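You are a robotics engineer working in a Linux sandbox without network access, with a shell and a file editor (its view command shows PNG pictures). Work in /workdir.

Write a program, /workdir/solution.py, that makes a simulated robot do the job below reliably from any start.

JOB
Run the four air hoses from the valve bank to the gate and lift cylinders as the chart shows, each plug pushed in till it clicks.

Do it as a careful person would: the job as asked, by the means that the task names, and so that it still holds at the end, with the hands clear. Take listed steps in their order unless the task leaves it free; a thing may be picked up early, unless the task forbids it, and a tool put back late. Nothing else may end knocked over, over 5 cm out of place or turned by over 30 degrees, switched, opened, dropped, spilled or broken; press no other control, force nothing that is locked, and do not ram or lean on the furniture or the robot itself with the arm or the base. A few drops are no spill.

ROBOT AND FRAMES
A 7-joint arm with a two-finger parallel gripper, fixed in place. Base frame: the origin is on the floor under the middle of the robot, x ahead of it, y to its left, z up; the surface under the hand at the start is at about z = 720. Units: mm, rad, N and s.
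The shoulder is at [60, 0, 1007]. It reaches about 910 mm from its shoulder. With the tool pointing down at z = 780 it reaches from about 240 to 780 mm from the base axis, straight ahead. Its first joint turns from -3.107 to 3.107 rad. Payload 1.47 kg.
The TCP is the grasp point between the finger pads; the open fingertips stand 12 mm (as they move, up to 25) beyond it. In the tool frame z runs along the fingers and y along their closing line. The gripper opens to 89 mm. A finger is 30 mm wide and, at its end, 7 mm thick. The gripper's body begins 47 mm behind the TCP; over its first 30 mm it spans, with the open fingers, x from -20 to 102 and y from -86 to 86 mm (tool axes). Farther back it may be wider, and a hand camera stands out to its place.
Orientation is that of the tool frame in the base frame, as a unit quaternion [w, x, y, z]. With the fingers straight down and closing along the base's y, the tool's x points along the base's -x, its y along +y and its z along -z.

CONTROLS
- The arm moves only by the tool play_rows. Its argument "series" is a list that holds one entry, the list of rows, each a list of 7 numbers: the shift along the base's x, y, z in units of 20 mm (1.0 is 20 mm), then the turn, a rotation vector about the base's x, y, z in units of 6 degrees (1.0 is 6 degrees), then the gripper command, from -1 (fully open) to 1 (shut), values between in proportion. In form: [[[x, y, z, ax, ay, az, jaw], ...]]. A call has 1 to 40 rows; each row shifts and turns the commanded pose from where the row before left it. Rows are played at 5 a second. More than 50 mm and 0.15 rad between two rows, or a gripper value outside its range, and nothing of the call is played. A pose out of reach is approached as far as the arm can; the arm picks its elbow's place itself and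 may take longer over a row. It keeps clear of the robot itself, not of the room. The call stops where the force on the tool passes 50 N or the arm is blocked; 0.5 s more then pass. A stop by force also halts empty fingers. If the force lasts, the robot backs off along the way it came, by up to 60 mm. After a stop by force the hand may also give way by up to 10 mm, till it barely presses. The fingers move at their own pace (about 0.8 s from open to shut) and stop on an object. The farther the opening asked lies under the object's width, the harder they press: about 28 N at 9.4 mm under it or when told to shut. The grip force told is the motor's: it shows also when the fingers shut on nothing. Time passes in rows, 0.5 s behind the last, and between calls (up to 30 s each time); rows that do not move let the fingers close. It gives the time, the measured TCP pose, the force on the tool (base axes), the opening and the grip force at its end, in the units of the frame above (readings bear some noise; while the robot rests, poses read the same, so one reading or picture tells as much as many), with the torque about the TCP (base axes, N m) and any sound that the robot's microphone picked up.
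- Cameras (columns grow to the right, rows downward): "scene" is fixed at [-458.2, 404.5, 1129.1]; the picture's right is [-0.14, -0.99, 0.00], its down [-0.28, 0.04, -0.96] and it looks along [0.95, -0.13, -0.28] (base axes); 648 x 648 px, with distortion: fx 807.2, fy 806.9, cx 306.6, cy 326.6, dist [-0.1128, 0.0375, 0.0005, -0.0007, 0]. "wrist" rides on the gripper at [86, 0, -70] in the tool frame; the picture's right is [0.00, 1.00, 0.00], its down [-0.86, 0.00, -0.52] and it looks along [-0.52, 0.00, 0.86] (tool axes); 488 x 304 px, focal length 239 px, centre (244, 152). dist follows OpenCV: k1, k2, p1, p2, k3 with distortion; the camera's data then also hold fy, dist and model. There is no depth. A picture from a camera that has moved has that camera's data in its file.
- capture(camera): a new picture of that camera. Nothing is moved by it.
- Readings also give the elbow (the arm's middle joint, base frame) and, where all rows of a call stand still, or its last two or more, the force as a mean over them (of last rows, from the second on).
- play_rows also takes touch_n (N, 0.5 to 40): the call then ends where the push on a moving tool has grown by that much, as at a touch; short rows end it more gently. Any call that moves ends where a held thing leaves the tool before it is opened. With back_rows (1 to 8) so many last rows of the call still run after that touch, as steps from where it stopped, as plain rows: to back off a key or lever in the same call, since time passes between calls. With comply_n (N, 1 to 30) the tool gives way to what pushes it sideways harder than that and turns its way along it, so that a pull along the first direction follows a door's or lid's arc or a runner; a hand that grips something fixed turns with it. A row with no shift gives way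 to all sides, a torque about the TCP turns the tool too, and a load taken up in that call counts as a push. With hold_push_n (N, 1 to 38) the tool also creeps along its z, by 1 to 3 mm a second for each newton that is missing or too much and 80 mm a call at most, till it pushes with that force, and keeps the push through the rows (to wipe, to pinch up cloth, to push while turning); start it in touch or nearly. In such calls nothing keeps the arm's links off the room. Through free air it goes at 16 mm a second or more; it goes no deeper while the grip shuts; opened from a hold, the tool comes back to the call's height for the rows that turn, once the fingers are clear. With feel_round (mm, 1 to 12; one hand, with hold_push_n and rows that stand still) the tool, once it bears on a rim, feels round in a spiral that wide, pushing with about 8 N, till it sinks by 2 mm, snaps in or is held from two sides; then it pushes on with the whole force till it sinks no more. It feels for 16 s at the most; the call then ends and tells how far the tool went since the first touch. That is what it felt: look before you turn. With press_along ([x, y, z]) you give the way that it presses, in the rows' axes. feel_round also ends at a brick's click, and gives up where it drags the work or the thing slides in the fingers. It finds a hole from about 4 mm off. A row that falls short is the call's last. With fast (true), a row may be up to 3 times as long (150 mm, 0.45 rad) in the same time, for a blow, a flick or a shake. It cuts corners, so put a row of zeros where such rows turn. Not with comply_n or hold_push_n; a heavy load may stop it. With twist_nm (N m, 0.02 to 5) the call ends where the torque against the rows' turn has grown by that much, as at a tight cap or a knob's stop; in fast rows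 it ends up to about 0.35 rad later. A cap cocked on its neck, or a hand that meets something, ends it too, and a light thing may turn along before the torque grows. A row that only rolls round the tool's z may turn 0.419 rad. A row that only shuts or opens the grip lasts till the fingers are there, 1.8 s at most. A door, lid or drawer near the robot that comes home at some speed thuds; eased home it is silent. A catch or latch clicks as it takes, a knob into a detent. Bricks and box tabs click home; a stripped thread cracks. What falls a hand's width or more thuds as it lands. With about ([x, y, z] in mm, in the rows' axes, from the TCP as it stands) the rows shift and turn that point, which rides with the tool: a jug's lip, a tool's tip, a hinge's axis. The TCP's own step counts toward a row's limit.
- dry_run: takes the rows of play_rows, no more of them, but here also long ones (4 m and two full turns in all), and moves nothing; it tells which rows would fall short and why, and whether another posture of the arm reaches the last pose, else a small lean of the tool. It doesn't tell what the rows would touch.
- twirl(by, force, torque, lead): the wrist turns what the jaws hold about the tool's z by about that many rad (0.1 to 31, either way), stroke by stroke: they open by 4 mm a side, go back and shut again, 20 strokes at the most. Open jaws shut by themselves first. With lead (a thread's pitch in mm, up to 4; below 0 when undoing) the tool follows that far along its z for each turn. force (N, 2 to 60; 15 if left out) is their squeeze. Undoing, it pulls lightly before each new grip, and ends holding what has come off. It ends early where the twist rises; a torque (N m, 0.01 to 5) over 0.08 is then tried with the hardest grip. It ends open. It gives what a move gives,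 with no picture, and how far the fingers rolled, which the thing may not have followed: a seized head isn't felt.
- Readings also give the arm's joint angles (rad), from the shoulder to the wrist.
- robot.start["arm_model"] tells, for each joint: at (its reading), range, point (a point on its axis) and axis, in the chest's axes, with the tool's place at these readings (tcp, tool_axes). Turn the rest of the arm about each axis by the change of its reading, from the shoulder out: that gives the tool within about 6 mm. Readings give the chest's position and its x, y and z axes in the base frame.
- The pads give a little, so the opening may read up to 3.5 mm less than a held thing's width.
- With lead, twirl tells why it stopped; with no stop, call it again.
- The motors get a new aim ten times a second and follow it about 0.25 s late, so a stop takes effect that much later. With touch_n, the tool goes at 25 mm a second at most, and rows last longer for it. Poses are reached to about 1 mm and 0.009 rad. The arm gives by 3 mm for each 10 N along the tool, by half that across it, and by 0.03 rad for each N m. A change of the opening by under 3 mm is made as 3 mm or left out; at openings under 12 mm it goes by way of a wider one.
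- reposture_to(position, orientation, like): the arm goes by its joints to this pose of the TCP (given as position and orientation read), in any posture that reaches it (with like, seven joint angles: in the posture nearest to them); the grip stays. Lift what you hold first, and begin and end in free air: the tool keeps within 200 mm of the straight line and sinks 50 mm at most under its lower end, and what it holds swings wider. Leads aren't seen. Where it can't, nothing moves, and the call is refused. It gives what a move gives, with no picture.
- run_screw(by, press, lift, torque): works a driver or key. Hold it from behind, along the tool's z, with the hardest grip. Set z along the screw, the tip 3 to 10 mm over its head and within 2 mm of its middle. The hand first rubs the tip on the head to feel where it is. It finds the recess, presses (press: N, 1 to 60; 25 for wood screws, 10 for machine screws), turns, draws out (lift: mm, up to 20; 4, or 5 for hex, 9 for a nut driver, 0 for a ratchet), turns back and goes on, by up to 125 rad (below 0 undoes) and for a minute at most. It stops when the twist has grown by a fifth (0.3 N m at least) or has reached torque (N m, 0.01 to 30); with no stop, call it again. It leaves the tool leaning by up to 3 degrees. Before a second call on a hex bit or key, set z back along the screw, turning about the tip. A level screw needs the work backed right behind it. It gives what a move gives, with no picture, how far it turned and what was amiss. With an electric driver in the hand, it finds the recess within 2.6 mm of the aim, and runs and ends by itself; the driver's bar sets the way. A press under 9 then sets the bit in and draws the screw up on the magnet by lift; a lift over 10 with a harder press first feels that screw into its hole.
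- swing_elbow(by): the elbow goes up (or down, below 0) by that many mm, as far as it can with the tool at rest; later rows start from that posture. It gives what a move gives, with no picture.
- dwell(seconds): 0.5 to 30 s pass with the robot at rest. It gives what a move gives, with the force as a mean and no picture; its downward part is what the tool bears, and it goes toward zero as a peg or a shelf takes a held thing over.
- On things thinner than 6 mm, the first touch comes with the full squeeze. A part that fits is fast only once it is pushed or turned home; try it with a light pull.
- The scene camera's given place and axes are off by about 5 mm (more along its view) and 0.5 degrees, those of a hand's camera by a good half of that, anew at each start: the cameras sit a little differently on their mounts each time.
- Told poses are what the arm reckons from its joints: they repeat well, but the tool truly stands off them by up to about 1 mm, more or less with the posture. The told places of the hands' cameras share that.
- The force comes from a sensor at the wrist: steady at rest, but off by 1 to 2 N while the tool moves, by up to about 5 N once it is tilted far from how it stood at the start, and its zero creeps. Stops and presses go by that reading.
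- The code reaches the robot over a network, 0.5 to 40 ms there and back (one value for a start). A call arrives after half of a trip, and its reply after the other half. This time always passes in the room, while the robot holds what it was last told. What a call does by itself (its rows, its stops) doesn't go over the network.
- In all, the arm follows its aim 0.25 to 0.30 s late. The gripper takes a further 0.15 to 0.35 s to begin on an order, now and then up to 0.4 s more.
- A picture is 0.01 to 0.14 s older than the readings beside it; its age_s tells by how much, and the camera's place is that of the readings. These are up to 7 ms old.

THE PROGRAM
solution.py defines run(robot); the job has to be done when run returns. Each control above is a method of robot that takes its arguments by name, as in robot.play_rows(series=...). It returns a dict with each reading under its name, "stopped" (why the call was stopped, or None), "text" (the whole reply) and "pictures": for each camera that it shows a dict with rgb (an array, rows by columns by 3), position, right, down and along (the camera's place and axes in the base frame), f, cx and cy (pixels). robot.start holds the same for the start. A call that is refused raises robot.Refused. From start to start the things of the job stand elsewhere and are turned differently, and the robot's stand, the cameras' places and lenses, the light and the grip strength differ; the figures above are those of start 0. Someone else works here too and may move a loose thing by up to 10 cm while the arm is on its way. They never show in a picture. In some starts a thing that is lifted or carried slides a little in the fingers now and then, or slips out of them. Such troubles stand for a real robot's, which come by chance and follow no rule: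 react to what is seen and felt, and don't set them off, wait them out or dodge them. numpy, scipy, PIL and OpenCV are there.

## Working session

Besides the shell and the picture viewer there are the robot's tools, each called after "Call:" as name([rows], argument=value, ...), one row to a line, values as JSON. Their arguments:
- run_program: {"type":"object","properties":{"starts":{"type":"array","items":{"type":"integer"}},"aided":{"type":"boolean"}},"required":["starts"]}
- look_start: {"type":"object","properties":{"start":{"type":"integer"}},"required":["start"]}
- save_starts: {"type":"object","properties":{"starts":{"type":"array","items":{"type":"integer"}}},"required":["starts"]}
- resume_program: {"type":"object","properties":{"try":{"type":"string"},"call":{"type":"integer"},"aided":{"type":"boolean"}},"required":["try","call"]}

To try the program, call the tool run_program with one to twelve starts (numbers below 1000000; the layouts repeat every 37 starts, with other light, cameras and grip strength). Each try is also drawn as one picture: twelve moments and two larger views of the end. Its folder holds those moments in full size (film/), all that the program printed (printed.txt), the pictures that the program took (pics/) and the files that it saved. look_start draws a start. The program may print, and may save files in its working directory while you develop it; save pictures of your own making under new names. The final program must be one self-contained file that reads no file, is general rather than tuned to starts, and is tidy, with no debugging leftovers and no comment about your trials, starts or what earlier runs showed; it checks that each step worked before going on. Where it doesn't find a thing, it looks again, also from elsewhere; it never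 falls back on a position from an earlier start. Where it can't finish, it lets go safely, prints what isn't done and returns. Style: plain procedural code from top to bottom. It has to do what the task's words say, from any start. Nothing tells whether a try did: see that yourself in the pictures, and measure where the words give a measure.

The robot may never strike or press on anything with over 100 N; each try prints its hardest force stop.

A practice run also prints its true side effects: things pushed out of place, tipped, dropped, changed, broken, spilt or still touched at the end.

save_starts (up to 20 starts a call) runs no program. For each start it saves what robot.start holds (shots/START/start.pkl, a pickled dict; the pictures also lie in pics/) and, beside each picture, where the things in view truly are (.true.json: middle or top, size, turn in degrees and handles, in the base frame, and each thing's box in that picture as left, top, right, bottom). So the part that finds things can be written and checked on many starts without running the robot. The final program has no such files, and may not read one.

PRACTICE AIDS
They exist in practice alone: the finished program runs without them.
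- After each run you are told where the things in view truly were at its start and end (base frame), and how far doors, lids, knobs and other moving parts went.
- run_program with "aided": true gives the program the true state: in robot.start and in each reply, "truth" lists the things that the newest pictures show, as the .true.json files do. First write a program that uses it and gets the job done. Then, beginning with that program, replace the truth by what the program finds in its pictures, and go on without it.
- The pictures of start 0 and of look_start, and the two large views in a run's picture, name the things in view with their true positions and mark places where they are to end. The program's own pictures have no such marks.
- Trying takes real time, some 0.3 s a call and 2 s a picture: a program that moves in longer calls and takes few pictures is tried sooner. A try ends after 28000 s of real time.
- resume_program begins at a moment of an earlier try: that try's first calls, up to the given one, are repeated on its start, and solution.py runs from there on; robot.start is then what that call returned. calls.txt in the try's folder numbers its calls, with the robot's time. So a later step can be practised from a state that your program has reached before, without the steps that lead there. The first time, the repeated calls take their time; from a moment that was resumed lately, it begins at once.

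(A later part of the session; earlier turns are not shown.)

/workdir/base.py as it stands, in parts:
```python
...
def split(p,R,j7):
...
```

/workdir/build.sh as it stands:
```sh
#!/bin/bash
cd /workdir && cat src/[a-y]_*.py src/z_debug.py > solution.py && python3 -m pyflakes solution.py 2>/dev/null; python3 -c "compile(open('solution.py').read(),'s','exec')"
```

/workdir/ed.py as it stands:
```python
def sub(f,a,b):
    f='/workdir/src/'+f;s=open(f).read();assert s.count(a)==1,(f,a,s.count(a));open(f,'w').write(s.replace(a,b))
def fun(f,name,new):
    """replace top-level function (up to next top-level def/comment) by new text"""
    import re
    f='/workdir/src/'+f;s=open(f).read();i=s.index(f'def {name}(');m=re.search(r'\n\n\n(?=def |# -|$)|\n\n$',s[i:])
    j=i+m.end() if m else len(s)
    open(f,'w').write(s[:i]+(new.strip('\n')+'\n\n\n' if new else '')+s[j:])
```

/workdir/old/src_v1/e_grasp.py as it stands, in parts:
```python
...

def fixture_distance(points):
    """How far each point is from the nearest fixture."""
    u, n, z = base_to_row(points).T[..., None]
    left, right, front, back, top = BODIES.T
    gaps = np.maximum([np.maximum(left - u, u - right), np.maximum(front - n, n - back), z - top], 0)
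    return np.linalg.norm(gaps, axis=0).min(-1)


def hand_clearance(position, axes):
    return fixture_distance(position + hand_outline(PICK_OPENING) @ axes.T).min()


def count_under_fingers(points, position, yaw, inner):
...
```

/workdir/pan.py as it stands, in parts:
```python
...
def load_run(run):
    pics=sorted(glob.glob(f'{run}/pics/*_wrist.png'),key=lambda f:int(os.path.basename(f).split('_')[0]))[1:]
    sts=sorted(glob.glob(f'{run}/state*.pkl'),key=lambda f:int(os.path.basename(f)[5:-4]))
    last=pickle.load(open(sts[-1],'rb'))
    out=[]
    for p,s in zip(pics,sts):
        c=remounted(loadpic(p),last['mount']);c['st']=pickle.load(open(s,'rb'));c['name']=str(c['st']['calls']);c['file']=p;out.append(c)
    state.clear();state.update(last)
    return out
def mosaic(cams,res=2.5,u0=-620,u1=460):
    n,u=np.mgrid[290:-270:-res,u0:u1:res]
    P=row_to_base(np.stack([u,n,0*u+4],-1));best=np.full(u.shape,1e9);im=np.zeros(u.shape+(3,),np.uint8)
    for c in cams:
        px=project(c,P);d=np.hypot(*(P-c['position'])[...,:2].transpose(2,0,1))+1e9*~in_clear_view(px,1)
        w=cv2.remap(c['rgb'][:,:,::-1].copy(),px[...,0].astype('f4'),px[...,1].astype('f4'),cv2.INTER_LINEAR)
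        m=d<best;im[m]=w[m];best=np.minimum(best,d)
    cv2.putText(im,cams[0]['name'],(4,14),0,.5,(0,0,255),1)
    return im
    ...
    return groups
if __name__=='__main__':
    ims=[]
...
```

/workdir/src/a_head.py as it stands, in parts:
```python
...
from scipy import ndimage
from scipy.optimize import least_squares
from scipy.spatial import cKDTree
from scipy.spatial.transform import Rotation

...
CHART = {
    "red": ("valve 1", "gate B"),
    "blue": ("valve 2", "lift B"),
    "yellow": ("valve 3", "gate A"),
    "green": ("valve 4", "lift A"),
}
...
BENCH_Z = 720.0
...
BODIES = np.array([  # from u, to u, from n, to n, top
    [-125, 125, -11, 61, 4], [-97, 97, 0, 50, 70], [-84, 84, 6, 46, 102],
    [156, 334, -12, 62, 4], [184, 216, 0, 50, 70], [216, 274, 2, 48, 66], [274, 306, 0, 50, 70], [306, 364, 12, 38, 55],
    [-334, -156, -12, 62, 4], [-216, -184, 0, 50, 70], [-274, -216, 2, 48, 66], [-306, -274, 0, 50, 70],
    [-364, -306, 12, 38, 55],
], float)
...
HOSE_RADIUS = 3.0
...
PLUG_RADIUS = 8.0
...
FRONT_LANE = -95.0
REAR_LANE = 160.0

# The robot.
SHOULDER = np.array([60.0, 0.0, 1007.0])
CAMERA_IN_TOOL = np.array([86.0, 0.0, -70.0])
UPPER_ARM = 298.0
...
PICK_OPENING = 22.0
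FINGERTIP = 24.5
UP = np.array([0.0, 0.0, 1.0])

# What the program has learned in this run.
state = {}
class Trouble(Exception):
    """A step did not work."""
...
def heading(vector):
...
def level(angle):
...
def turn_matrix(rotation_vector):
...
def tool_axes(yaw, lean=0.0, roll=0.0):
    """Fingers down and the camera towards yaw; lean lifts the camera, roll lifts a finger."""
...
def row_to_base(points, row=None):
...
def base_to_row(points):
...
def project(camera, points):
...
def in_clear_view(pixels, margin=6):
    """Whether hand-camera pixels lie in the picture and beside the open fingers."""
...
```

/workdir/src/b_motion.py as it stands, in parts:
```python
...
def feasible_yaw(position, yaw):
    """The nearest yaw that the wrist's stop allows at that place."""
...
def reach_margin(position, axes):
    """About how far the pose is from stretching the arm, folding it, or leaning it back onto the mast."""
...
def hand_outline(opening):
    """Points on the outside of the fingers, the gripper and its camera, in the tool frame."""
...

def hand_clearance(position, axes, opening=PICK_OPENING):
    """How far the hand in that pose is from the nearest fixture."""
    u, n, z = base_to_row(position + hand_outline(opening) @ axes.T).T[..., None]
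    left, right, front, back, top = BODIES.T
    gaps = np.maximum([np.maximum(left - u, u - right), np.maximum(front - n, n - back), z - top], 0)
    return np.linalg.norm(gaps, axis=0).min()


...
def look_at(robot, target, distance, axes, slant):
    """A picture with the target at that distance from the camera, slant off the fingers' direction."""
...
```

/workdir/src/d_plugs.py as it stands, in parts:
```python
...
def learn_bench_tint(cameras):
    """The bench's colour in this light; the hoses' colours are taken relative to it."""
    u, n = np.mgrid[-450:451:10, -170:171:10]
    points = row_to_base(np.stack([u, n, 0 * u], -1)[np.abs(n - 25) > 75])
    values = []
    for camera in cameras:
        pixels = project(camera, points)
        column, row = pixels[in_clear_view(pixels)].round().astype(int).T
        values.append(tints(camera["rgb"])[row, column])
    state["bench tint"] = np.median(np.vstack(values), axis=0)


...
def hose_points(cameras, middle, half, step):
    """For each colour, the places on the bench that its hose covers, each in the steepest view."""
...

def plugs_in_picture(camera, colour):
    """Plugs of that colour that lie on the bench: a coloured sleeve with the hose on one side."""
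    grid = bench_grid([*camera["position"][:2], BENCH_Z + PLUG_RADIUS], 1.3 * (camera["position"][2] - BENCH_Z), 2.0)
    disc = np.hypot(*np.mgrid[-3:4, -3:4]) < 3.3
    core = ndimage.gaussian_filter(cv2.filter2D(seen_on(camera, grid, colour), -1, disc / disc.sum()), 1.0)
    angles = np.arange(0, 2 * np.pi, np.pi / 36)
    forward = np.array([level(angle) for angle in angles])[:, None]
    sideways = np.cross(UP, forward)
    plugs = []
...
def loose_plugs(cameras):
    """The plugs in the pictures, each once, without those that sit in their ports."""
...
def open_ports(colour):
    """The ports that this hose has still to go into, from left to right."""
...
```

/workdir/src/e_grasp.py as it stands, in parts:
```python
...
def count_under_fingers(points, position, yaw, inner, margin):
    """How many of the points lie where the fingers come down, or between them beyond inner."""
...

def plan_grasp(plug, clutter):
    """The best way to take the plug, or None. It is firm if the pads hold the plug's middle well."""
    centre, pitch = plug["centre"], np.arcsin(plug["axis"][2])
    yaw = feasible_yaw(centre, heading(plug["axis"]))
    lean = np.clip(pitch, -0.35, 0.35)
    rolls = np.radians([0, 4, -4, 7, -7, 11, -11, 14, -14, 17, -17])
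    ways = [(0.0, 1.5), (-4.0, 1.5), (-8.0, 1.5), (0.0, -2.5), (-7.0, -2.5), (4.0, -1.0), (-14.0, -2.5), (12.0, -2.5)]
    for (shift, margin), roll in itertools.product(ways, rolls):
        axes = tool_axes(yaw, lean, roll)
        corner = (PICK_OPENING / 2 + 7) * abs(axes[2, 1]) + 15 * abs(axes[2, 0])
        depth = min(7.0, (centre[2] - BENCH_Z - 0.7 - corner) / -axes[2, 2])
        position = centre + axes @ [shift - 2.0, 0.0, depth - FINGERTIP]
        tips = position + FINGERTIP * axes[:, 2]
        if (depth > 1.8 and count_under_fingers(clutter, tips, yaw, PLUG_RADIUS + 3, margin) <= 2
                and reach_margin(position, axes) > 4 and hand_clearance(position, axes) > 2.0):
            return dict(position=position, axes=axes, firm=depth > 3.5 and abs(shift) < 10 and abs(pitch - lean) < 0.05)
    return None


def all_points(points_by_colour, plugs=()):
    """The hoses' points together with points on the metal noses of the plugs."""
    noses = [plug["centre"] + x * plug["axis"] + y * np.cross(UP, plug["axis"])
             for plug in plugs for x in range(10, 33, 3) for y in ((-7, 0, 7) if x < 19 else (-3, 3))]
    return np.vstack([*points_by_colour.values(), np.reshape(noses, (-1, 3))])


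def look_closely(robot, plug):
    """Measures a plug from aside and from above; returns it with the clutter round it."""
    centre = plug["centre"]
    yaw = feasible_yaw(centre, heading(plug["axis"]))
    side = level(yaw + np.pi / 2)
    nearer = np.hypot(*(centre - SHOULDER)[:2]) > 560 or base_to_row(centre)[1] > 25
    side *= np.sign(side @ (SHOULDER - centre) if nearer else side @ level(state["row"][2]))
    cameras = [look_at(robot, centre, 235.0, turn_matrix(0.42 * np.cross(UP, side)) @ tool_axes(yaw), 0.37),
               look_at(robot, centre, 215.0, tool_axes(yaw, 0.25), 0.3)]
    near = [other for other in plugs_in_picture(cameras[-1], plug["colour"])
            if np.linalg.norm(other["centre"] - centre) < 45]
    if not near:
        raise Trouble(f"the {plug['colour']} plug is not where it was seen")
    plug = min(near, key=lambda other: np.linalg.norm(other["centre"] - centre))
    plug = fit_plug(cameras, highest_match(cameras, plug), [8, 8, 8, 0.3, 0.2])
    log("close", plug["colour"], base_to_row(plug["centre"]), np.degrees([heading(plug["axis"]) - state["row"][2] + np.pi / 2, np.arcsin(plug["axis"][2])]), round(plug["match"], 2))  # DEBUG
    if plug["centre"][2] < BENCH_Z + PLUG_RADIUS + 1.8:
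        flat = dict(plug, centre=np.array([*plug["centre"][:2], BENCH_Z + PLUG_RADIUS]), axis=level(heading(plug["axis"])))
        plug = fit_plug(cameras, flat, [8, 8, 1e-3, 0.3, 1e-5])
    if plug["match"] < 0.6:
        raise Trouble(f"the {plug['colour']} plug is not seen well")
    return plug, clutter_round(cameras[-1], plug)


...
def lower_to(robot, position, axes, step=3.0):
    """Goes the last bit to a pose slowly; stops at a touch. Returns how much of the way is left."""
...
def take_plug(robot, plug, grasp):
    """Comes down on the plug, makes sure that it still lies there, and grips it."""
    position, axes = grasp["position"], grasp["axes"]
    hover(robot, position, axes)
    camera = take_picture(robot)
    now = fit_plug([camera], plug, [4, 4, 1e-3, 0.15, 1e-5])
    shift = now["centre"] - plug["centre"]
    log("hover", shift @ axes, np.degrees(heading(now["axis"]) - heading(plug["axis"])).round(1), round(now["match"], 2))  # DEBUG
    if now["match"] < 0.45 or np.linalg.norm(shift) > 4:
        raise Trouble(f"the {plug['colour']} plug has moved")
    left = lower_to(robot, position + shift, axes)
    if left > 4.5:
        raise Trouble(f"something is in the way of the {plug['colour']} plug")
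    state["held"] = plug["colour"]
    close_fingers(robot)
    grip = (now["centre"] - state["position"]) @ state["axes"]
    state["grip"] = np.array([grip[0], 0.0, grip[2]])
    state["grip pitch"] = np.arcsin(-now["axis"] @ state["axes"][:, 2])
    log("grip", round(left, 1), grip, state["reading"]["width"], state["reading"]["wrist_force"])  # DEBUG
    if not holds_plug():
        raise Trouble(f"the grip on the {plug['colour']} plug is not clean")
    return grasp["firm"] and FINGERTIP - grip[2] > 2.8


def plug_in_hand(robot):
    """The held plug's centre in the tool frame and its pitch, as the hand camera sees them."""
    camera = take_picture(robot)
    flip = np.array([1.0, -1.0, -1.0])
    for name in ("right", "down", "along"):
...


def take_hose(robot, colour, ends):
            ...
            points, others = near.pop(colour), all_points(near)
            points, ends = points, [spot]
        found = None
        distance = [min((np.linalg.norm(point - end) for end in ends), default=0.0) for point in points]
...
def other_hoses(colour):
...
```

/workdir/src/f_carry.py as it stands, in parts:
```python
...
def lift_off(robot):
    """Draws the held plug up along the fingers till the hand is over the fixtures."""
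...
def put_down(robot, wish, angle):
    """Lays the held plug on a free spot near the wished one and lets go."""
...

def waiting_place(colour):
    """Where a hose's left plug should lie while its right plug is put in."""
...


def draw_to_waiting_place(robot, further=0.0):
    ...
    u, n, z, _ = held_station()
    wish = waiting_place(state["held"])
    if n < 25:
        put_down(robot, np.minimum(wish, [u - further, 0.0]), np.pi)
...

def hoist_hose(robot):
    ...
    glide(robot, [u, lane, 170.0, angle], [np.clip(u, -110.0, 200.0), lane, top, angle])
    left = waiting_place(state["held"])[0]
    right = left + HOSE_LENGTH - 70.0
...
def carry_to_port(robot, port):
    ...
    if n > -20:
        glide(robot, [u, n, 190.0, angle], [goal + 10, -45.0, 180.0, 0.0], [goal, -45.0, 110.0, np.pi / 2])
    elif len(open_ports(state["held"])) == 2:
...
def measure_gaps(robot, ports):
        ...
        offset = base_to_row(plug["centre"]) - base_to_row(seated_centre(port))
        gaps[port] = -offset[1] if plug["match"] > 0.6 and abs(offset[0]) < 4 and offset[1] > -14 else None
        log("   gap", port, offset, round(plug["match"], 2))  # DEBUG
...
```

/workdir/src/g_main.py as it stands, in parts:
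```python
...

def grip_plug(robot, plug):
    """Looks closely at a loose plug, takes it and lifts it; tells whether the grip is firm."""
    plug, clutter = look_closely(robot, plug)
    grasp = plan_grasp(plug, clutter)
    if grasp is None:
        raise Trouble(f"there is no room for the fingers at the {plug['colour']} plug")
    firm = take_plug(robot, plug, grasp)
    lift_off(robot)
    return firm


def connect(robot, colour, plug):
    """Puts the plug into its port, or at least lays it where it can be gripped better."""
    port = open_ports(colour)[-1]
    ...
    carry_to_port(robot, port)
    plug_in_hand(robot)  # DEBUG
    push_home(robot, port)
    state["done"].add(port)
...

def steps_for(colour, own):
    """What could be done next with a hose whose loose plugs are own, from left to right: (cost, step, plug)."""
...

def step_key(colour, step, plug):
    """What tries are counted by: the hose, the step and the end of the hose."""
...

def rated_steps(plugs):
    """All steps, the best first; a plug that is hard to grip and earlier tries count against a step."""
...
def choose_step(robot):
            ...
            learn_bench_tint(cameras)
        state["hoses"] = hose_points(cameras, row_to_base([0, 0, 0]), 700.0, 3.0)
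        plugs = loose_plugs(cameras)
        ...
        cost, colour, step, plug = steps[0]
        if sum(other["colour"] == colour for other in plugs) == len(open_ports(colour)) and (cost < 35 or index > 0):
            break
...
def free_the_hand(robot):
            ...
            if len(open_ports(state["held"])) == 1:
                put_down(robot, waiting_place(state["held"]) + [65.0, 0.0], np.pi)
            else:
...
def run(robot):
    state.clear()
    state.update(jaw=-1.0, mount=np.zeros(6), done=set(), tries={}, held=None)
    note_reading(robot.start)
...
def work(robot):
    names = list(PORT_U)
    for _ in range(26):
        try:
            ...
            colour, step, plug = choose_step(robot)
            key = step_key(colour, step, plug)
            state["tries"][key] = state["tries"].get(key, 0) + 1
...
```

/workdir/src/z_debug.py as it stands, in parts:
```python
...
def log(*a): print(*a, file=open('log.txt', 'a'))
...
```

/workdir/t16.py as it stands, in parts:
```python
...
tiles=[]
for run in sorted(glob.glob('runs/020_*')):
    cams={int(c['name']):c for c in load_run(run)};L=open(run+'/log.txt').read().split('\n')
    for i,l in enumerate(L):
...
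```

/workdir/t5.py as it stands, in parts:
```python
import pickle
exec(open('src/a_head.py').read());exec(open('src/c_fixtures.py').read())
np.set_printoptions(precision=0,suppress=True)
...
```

View /tmp/a.png

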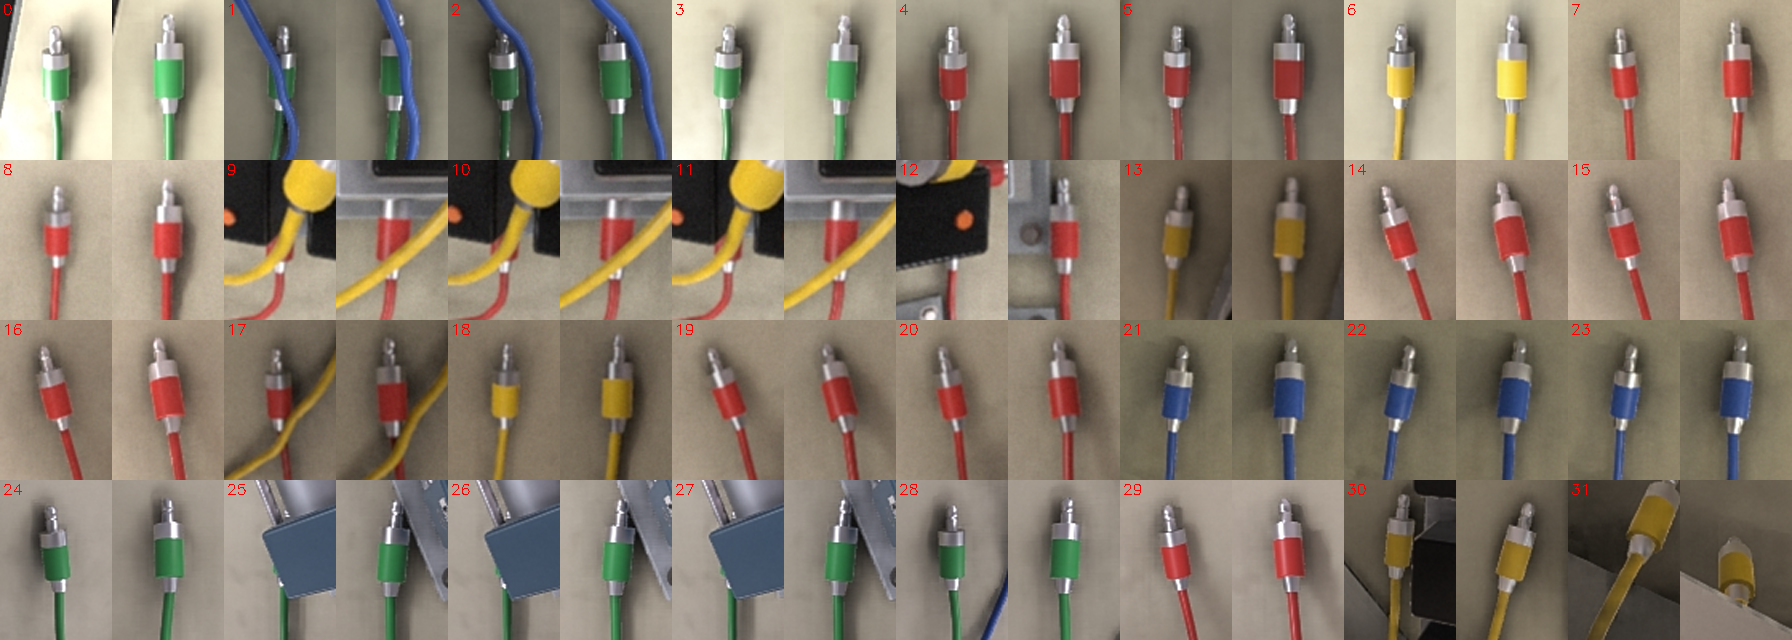

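```bash
cd /workdir && cp -r src old/src_v2 && cat > t17.py <<'E'
exec(open('pan.py').read().split("if __name__")[0])
def cut_by(own, other):
    """least distance of a point of other from the middle of own's points round it"""
    if not len(own) or not len(other): return 99
    tree=cKDTree(own);best=[99]*3
    for p,near in zip(other,tree.query_ball_point(other,14.0)):
        if len(near)>12: best.append(np.linalg.norm(own[near].mean(0)-p))
    return np.mean(sorted(best)[:3])
tiles=[];seen=set()
for run in sorted(glob.glob('runs/01[789]_*')+glob.glob('runs/020_*'))[::-1]:
    if not glob.glob(run+'/state*.pkl'): continue
    cams=load_run(run)
    if 'bench tint' not in state: continue
    s=int(run.split('start')[1])
    L=[l for l in open(run+'/log.txt') if l.startswith('===')]
    for pair,which in((('red','yellow'),lambda l:l.split()[2] in('red','yellow')),(('blue','green'),lambda l:True)):
        c=[int(l.split()[-1]) for l in L if which(l)]
        if not c: continue
        cs=[x for x in cams if c[0]-14<=int(x['name'])<=c[0] and x['position'][2]>1050][-6:]
        if len(cs)<3: continue
        H=hose_points(cs,row_to_base([0,0,0]),700.,2.)
        a,b=cut_by(H[pair[0]],H[pair[1]]),cut_by(H[pair[1]],H[pair[0]])
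        if min(a,b)>20: continue
        d,i=cKDTree(H[pair[0]]).query(H[pair[1]]);mid=np.median(H[pair[1]][d<d.min()+2],axis=0)
        cam=min(cs,key=lambda x:np.hypot(*(x['position']-mid)[:2])+1e3*~in_clear_view(project(x,mid)))
        x,y=project(cam,mid).round().astype(int);im=cv2.copyMakeBorder(cam['rgb'][:,:,::-1].copy(),70,70,70,70,0)
        t=cv2.resize(im[y+45:y+95,x+10:x+130],None,fx=3.2,fy=3.2,interpolation=2)
        cv2.putText(t,f'{s} {pair[0]} under {a:.1f}, {pair[1]} under {b:.1f}',(2,14),0,.5,(255,255,255),1);tiles.append(t)
tiles+=[tiles[0]*0]*(-len(tiles)%5)
cv2.imwrite('/tmp/a.png',np.vstack([np.hstack(tiles[i:i+5]) for i in range(0,len(tiles),5)]))
E
python3 t17.py
```

```text
(no output)
```

View /tmp/a.png

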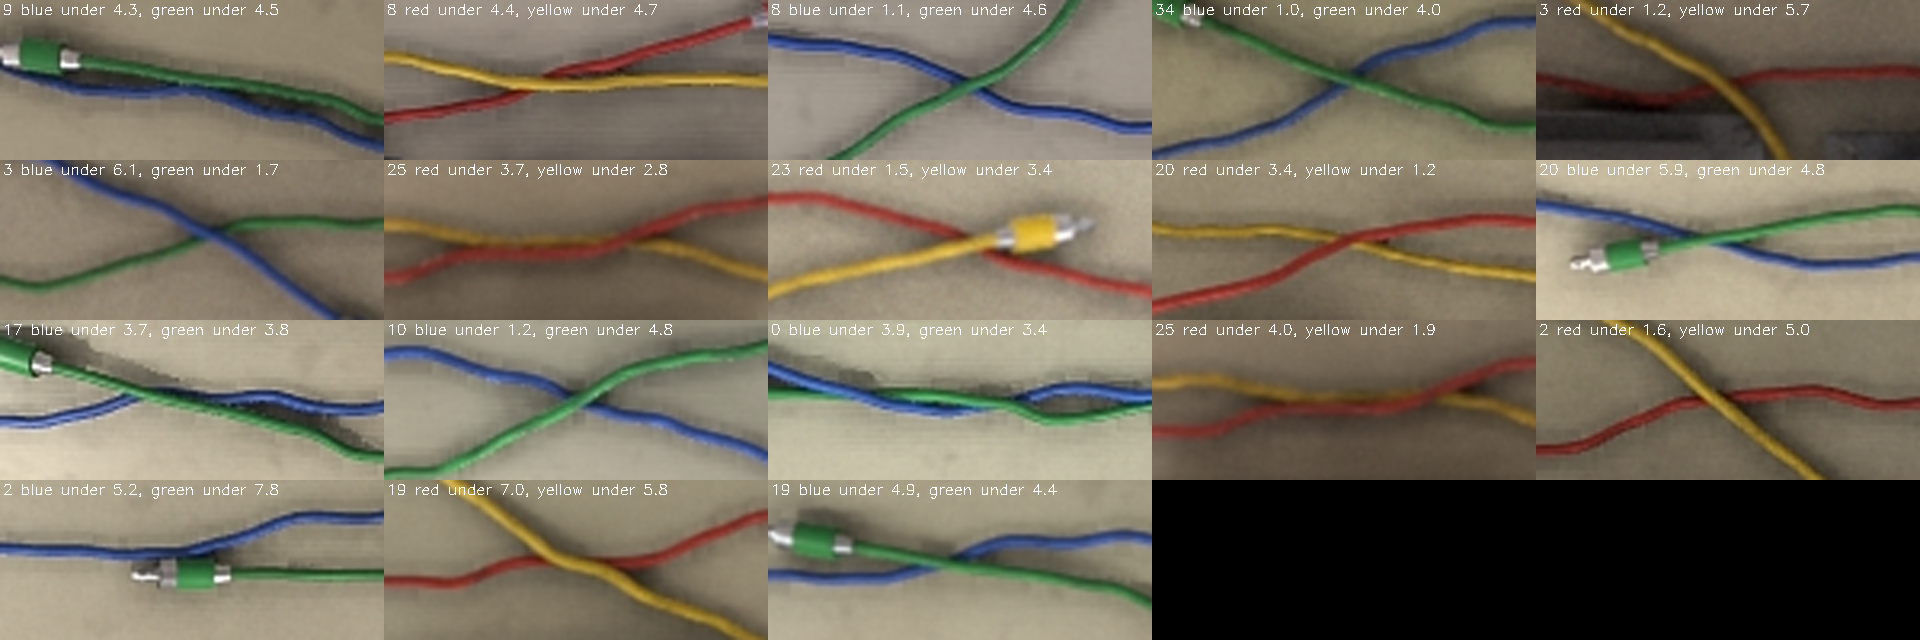

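```bash
cd /workdir && python3 - <<'E'
s=open('t17.py').read()
i=s.index('def cut_by');j=s.index('tiles=[]')
s=s[:i]+'''from scipy.sparse.csgraph import connected_components
def cut_by(own, other, plugs):
    if not len(own) or not len(other): return 0
    near = own[cKDTree(other).query(own)[0] < 18]
    for plug in plugs: near = near[np.linalg.norm(near - plug["centre"], axis=1) > 17]
    if not len(near): return 0
    tree=cKDTree(near)
    _, labels = connected_components(tree.sparse_distance_matrix(tree, 3.0))
    return int(np.sum(np.bincount(labels) > 8))
'''+s[j:]
s=s.replace("a,b=cut_by(H[pair[0]],H[pair[1]]),cut_by(H[pair[1]],H[pair[0]])","state['done']=cs[-1]['st']['done'];P=loose_plugs(cs);a,b=cut_by(H[pair[0]],H[pair[1]],P),cut_by(H[pair[1]],H[pair[0]],P)").replace("if min(a,b)>20: continue","if max(a,b)==0: continue")
open('t17.py','w').write(s)
E
python3 t17.py
```

```text
(no output)
```

View /tmp/a.png

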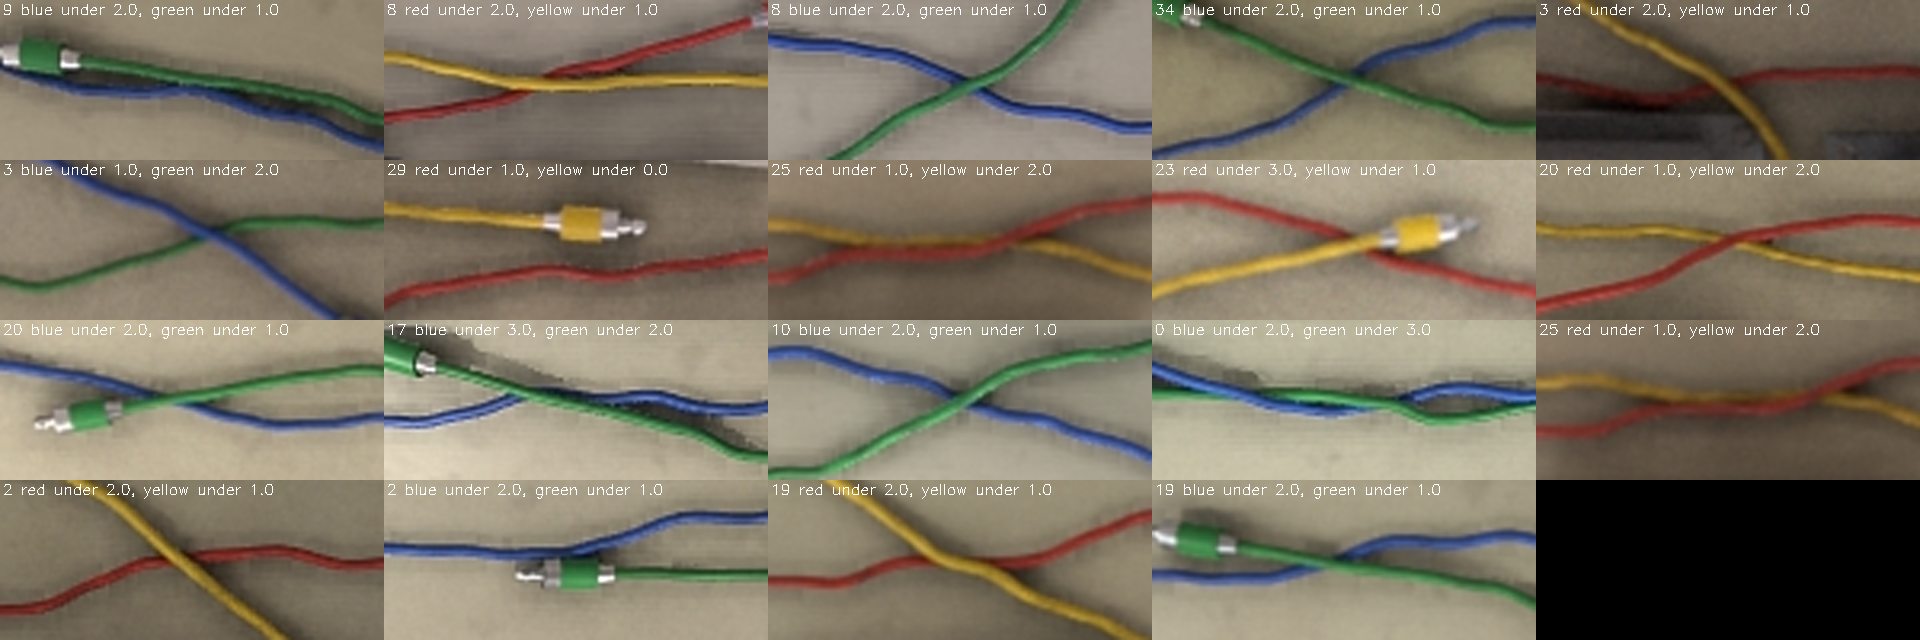

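```bash
cd /workdir && cat > e21.py <<'E'
exec(open('/workdir/ed.py').read())
sub('a_head.py',"from scipy.optimize import least_squares\n","from scipy.optimize import least_squares\nfrom scipy.sparse.csgraph import connected_components\n")
sub('a_head.py',"REAR_LANE = 160.0\n","""REAR_LANE = 160.0

# Where (u, n) a hose's left plug waits while its right plug is put in: about a hose's length from that port.
WAITING_PLACE = {"red": (-490.0, -80.0), "blue": (-207.0, -66.0), "yellow": (-474.0, -60.0), "green": (-345.0, -85.0)}
""")
fun('b_motion.py','hand_clearance','''
def fixture_distance(points):
    """How near the nearest of the points comes to a fixture."""
    u, n, z = base_to_row(points).T[..., None]
    left, right, front, back, top = BODIES.T
    gaps = np.maximum([np.maximum(left - u, u - right), np.maximum(front - n, n - back), z - top], 0)
    return np.linalg.norm(gaps, axis=0).min()


def hand_clearance(position, axes, opening=PICK_OPENING):
    return fixture_distance(position + hand_outline(opening) @ axes.T)
''')
fun('e_grasp.py','plan_grasp','''
def plan_grasp(plug, clutter):
    """The best way to take the plug, or None. Where hoses lie close by, the fingertips stay above them."""
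    centre, pitch = plug["centre"], np.arcsin(plug["axis"][2])
    yaw = feasible_yaw(centre, heading(plug["axis"]))
    clutter = clutter[np.linalg.norm(clutter - centre, axis=1) < 60]
    grasps = []
    for lean, roll, shift in itertools.product((np.clip(pitch, -0.35, 0.35), 0.1, 0.3), 0.06 * np.arange(-5, 6),
                                               (0.0, -4.0, -8.0, 4.0, -14.0, 12.0)):
        axes = tool_axes(yaw, lean, roll)
        corner = (PICK_OPENING / 2 + 7) * abs(axes[2, 1]) + 15 * abs(axes[2, 0])
        room = centre[2] - BENCH_Z - 0.7 - corner
        depth = min(DEEPEST, room / -axes[2, 2])
        middle = centre + (shift - 2.0) * axes[:, 0]
        if count_under_fingers(clutter, middle, yaw, PLUG_RADIUS + 3, 0.5) > 2:
            depth = min(depth, max(room - 2 * HOSE_RADIUS, SHALLOWEST))
        in_line = abs(shift) < 10 and abs(pitch - lean) < 0.3
        cost = 0.03 * shift ** 2 + 15 * abs(pitch - lean) + 3 * abs(roll) - depth - 4 * in_line
        if depth >= SHALLOWEST:
            grasps.append(dict(position=middle + (depth - FINGERTIP) * axes[:, 2], axes=axes, in_line=in_line, cost=cost))
    for grasp in sorted(grasps, key=lambda grasp: grasp["cost"]):
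        if reach_margin(grasp["position"], grasp["axes"]) > 4 and hand_clearance(grasp["position"], grasp["axes"]) > 2:
            return grasp
    return None
''')
sub('a_head.py',"FINGERTIP = 24.5\n","FINGERTIP = 24.5\nDEEPEST, FIRM, SHALLOWEST = 7.0, 2.8, 1.3  # how far the fingertips reach past a plug's axis\n")
sub('e_grasp.py','''    cameras = [look_at(robot, centre, 235.0, turn_matrix(0.42 * np.cross(UP, side)) @ tool_axes(yaw), 0.37),
               look_at(robot, centre, 215.0, tool_axes(yaw, 0.25), 0.3)]
''','''    sights = [centre + np.arange(20, 120, 8)[:, None] * (UP + 0.45 * way + 0.4 * level(yaw)) for way in (side, -side)]
    if fixture_distance(sights[0]) < min(12.0, fixture_distance(sights[1])):
        side = -side
    cameras = [look_at(robot, centre, 235.0, turn_matrix(0.42 * np.cross(UP, side)) @ tool_axes(yaw), 0.37),
               look_at(robot, centre, 215.0, tool_axes(yaw, 0.25), 0.3)]
''')
sub('e_grasp.py','''    left = lower_to(robot, position + shift, axes)
    if left > 4.5:
''','''    left = lower_to(robot, position + shift, axes)
    if (now["centre"] - state["position"]) @ state["axes"][:, 2] > FINGERTIP + 0.8:
''')
sub('e_grasp.py','''    return grasp["firm"] and FINGERTIP - grip[2] > 2.8''','''    return grasp["in_line"] and FINGERTIP - grip[2] > FIRM''')
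sub('e_grasp.py','''    """Comes down on the plug, makes sure that it still lies there, and grips it."""''','''    """Comes down on the plug, makes sure that it still lies there, and grips it; tells if it's fit for plugging in."""''')
sub('e_grasp.py',"            points, ends = points, [spot]\n","            ends = [spot]\n")
fun('f_carry.py','waiting_place','')
sub('f_carry.py','''    wish = waiting_place(state["held"])
''','''    wish = np.array(WAITING_PLACE[state["held"]])
''')
sub('f_carry.py','left = waiting_place(state["held"])[0]','left = WAITING_PLACE[state["held"]][0]')
sub('f_carry.py','''[goal + 10, -45.0, 180.0, 0.0], [goal, -45.0, 110.0, np.pi / 2])''','''[goal + 20, -100.0, 190.0, 0.0], [goal, -45.0, 110.0, np.pi / 2])''')
sub('f_carry.py','plug["match"] > 0.6 and abs(offset[0]) < 4','plug["match"] > 0.35 and abs(offset[0]) < 4')
sub('d_plugs.py','def plugs_in_picture(','''def pieces_near(colour, other, plugs):
    """In how many pieces a hose is seen where it comes near another."""
    points = state["hoses"][colour]
    points = points[cKDTree(state["hoses"][other]).query(points)[0] < 18]
    for plug in plugs:
        points = points[np.linalg.norm(points - plug["centre"], axis=1) > 17]
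    if len(points) == 0:
        return 0
    tree = cKDTree(points)
    _, labels = connected_components(tree.sparse_distance_matrix(tree, 3.0))
    return int(np.sum(np.bincount(labels) > 8))


def lies_under_another(colour, plugs):
    """Whether another loose hose crosses over this one, and so cuts it in two in the pictures."""
    return any(pieces_near(colour, other, plugs) > max(1, pieces_near(other, colour, plugs))
               for other in CHART if other != colour and open_ports(other))


def plugs_in_picture(''')
fun('g_main.py','grip_plug','''
def grip_plug(robot, plug):
    """Looks closely at a loose plug, takes it and lifts it; tells whether the grip is fit for plugging in."""
    state["misses"].append(plug)
    plug, clutter = look_closely(robot, plug)
    grasp = plan_grasp(plug, clutter)
    if grasp is None:
        raise Trouble(f"there is no room for the fingers at the {plug['colour']} plug")
    firm = take_plug(robot, plug, grasp)
    lift_off(robot)
    state["misses"].pop()
    return firm
''')
fun('g_main.py','steps_for','''
def steps_for(colour, plugs):
    """What could be done next with a hose: (cost, step, plug). The hoses in front come first, upper ones before lower."""
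    own = sorted((plug for plug in plugs if plug["colour"] == colour), key=lambda plug: base_to_row(plug["centre"])[0])
    if len(open_ports(colour)) == 1:
        return [(0, connect, plug) for plug in own] + [(45, start_over, None)]
    drawn = (colour, "draw") in state["tries"] or (colour, "lay_out") in state["tries"]
    rank = {"blue": 5, "green": 22}.get(colour, 30 if drawn else 100)
    steps = [(rank + 35, lay_out, plug) for plug in own] + [(rank + 60, pull_clear, plug) for plug in own or [None]]
    if len(own) == 2:
        (u, n, _), (_, other_n, _) = base_to_row([plug["centre"] for plug in own])
        if n < -10 and (drawn or n > -135) and u < WAITING_PLACE[colour][0] + 70:
            steps.append((rank, connect, own[1]))
            if other_n < -10 and u > -400:
                steps.append((rank + 14, draw_further, own[0]))
        elif rank < 30:
            steps.append((rank / 10, draw, own[0]))
        else:
            steps.append((rank + n / 20 + 20 * lies_under_another(colour, plugs), draw, own[0]))
        if n < -10 and drawn:
            steps.append((rank + 8, connect, own[1]))
    return steps
''')
fun('g_main.py','step_key','')
fun('g_main.py','rated_steps','''
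def grip_cost(plug, plugs):
    """What counts against taking a plug: want of room, and earlier misses at the same place."""
    clutter = all_points({"hoses": other_hoses(plug["colour"])}, [other for other in plugs if other is not plug])
    grasp = plan_grasp(plug, clutter)
    misses = sum(miss["colour"] == plug["colour"] and np.linalg.norm(miss["centre"] - plug["centre"]) < 15
                 for miss in state["misses"])
    return 25 * misses + (70 if grasp is None else grasp["cost"] + 11)


def rated_steps(plugs):
    """All steps, the best first; a plug that is hard to grip and earlier tries count against a step."""
    for plug in plugs:
        plug["grip cost"] = grip_cost(plug, plugs)
    rated = []
    for colour in filter(open_ports, CHART):
        for cost, step, plug in steps_for(colour, plugs):
            cost += (5 if step is connect else 20) * state["tries"].get((colour, step.__name__), 0)
            if step not in (start_over, pull_clear):
                cost += plug["grip cost"]
            rated.append((cost, colour, step, plug))
    return sorted(rated, key=lambda entry: entry[0])
''')
sub('g_main.py','700.0, 3.0)','700.0, 2.0)')
sub('g_main.py','(cost < 35 or index > 0)','(cost < 45 and colour in ("blue", "green") or cost < 20 or index > 0)')
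sub('g_main.py','put_down(robot, waiting_place(state["held"]) + [65.0, 0.0], np.pi)','put_down(robot, np.add(WAITING_PLACE[state["held"]], [65.0, 0.0]), np.pi)')
sub('g_main.py','tries={}, held','tries={}, misses=[], held')
sub('g_main.py','key = step_key(colour, step, plug)','key = colour, step.__name__')
sub('g_main.py','range(26)','range(36)')
sub('g_main.py','    plug_in_hand(robot)  # DEBUG\n','')
fun('e_grasp.py','plug_in_hand','')
E
python3 e21.py && ./build.sh && grep -n "waiting_place(" src/*.py && cat > t18.py <<'E'
exec(open('pan.py').read().split("if __name__")[0])
import time
for run in sorted(glob.glob('runs/020_*')):
    cams=load_run(run)
    L=[l for l in open(run+'/log.txt') if l.startswith('===')]
    for which in (lambda l:True,lambda l:l.split()[2] in('red','yellow')):
        c=[int(l.split()[-1]) for l in L if which(l)]
        cs=[x for x in cams if c[0]-14<=int(x['name'])<=c[0] and x['position'][2]>1050][-6:]
        t=time.time()
        state.update(done=cs[-1]['st']['done'],tries={},misses=[]);state['hoses']=hose_points(cs,row_to_base([0,0,0]),700.,2.)
        S=rated_steps(loose_plugs(cs))
        print(run[-2:],round(time.time()-t,1),[(round(c), k[0], s.__name__, p and base_to_row(p["centre"])[:2].round().tolist()) for c, k, s, p in S[:3]])
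E
python3 t18.py
```

```text
src/f_carry.py:74:def draw_to_waiting_place(robot, further=0.0):
src/g_main.py:33:    draw_to_waiting_place(robot)
src/g_main.py:39:    draw_to_waiting_place(robot, 50.0)
src/g_main.py:46:    draw_to_waiting_place(robot)
src/g_main.py:63:    draw_to_waiting_place(robot)
t0 0.5 [(5, 'b', 'connect', [141.0, -92.0]), (19, 'b', 'draw_further', [-355.0, -36.0]), (24, 'g', 'connect', [210.0, -55.0])]
t0 0.9 [(106, 'r', 'draw', [-179.0, 117.0]), (110, 'y', 'draw', [-238.0, 197.0]), (135, 'r', 'lay_out', [-179.0, 117.0])]
10 0.5 [(2, 'g', 'draw', [-263.0, -174.0]), (5, 'b', 'connect', [144.0, -144.0]), (19, 'b', 'draw_further', [-348.0, -41.0])]
10 0.9 [(105, 'r', 'draw', [-341.0, 98.0]), (109, 'y', 'draw', [-346.0, 180.0]), (135, 'r', 'lay_out', [-341.0, 98.0])]
17 0.4 [(2, 'g', 'draw', [-179.0, -46.0]), (5, 'b', 'connect', [135.0, -78.0]), (19, 'b', 'draw_further', [-367.0, -66.0])]
17 0.9 [(108, 'y', 'draw', [-305.0, 90.0]), (135, 'r', 'lay_out', [304.0, 120.0]), (135, 'y', 'lay_out', [190.0, 177.0])]
20 0.5 [(5, 'b', 'connect', [123.0, -168.0]), (19, 'b', 'draw_further', [-375.0, -91.0]), (25, 'g', 'connect', [204.0, -45.0])]
20 1.0 [(115, 'r', 'draw', [-143.0, 7.0]), (128, 'y', 'draw', [-276.0, 164.0]), (135, 'y', 'lay_out', [-276.0, 164.0])]
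23 0.5 [(0, 'b', 'draw', [-166.0, -162.0]), (22, 'g', 'connect', [151.0, -124.0]), (36, 'g', 'draw_further', [-353.0, -106.0])]
23 1.0 [(108, 'y', 'draw', [-366.0, 170.0]), (132, 'r', 'draw', [-252.0, 234.0]), (135, 'r', 'lay_out', [-252.0, 234.0])]
25 0.5 [(0, 'b', 'draw', [-158.0, -178.0]), (2, 'g', 'draw', [-253.0, -70.0]), (40, 'b', 'lay_out', [-158.0, -178.0])]
25 1.0 [(108, 'r', 'draw', [-188.0, 97.0]), (127, 'y', 'draw', [-271.0, 139.0]), (135, 'y', 'lay_out', [-271.0, 139.0])]
29 0.5 [(2, 'g', 'draw', [-326.0, -174.0]), (5, 'b', 'connect', [333.0, -103.0]), (19, 'b', 'draw_further', [-168.0, -86.0])]
29 1.0 [(108, 'r', 'draw', [-185.0, 97.0]), (111, 'y', 'draw', [-323.0, 209.0]), (136, 'y', 'lay_out', [-323.0, 209.0])]
t3 0.5 [(2, 'g', 'draw', [-241.0, -140.0]), (5, 'b', 'connect', [109.0, -174.0]), (19, 'b', 'draw_further', [-371.0, -41.0])]
t3 1.0 [(110, 'y', 'draw', [-199.0, 190.0]), (125, 'r', 'draw', [-154.0, 97.0]), (135, 'r', 'lay_out', [-154.0, 97.0])]
34 0.4 [(0, 'b', 'draw', [-311.0, -168.0]), (2, 'g', 'draw', [-175.0, -63.0]), (40, 'b', 'lay_out', [-311.0, -168.0])]
34 0.9 [(107, 'r', 'draw', [-149.0, 138.0]), (111, 'y', 'draw', [-320.0, 214.0]), (135, 'r', 'lay_out', [-149.0, 138.0])]
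t7 0.4 [(2, 'g', 'draw', [-317.0, -149.0]), (5, 'b', 'connect', [236.0, -76.0]), (20, 'b', 'draw_further', [-267.0, -64.0])]
t7 0.9 [(106, 'r', 'draw', [-310.0, 117.0]), (107, 'y', 'draw', [-183.0, 142.0]), (135, 'r', 'lay_out', [-310.0, 117.0])]
t8 0.5 [(5, 'b', 'connect', [305.0, -128.0]), (22, 'b', 'draw_further', [-191.0, -40.0]), (35, 'g', 'connect', [145.0, 53.0])]
t8 0.9 [(108, 'y', 'draw', [-133.0, 170.0]), (126, 'r', 'draw', [-173.0, 108.0]), (135, 'y', 'lay_out', [-133.0, 170.0])]
t9 0.4 [(5, 'b', 'connect', [140.0, -160.0]), (8, 'g', 'draw', [-180.0, -77.0]), (19, 'b', 'draw_further', [-349.0, -40.0])]
t9 0.9 [(107, 'y', 'draw', [-278.0, 139.0]), (109, 'r', 'draw', [-190.0, 87.0]), (135, 'y', 'lay_out', [-278.0, 139.0])]
```

```bash
cd /workdir && python3 - <<'E'
exec(open('/workdir/ed.py').read())
sub('g_main.py','(cost < 45 and colour in ("blue", "green") or cost < 20 or index > 0)','(cost < 40 or index > 0)')
E
./build.sh && sed -i 's/^DEEPEST, FIRM, SHALLOWEST = 7.0, 2.8, 1.3/DEEPEST, FIRM, SHALLOWEST = 1.3, -2.0, 1.3/' solution.py && grep -n "^DEEPEST" solution.py; nproc
```

```text
66:DEEPEST, FIRM, SHALLOWEST = 1.3, -2.0, 1.3  # how far the fingertips reach past a plug's axis
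2
```

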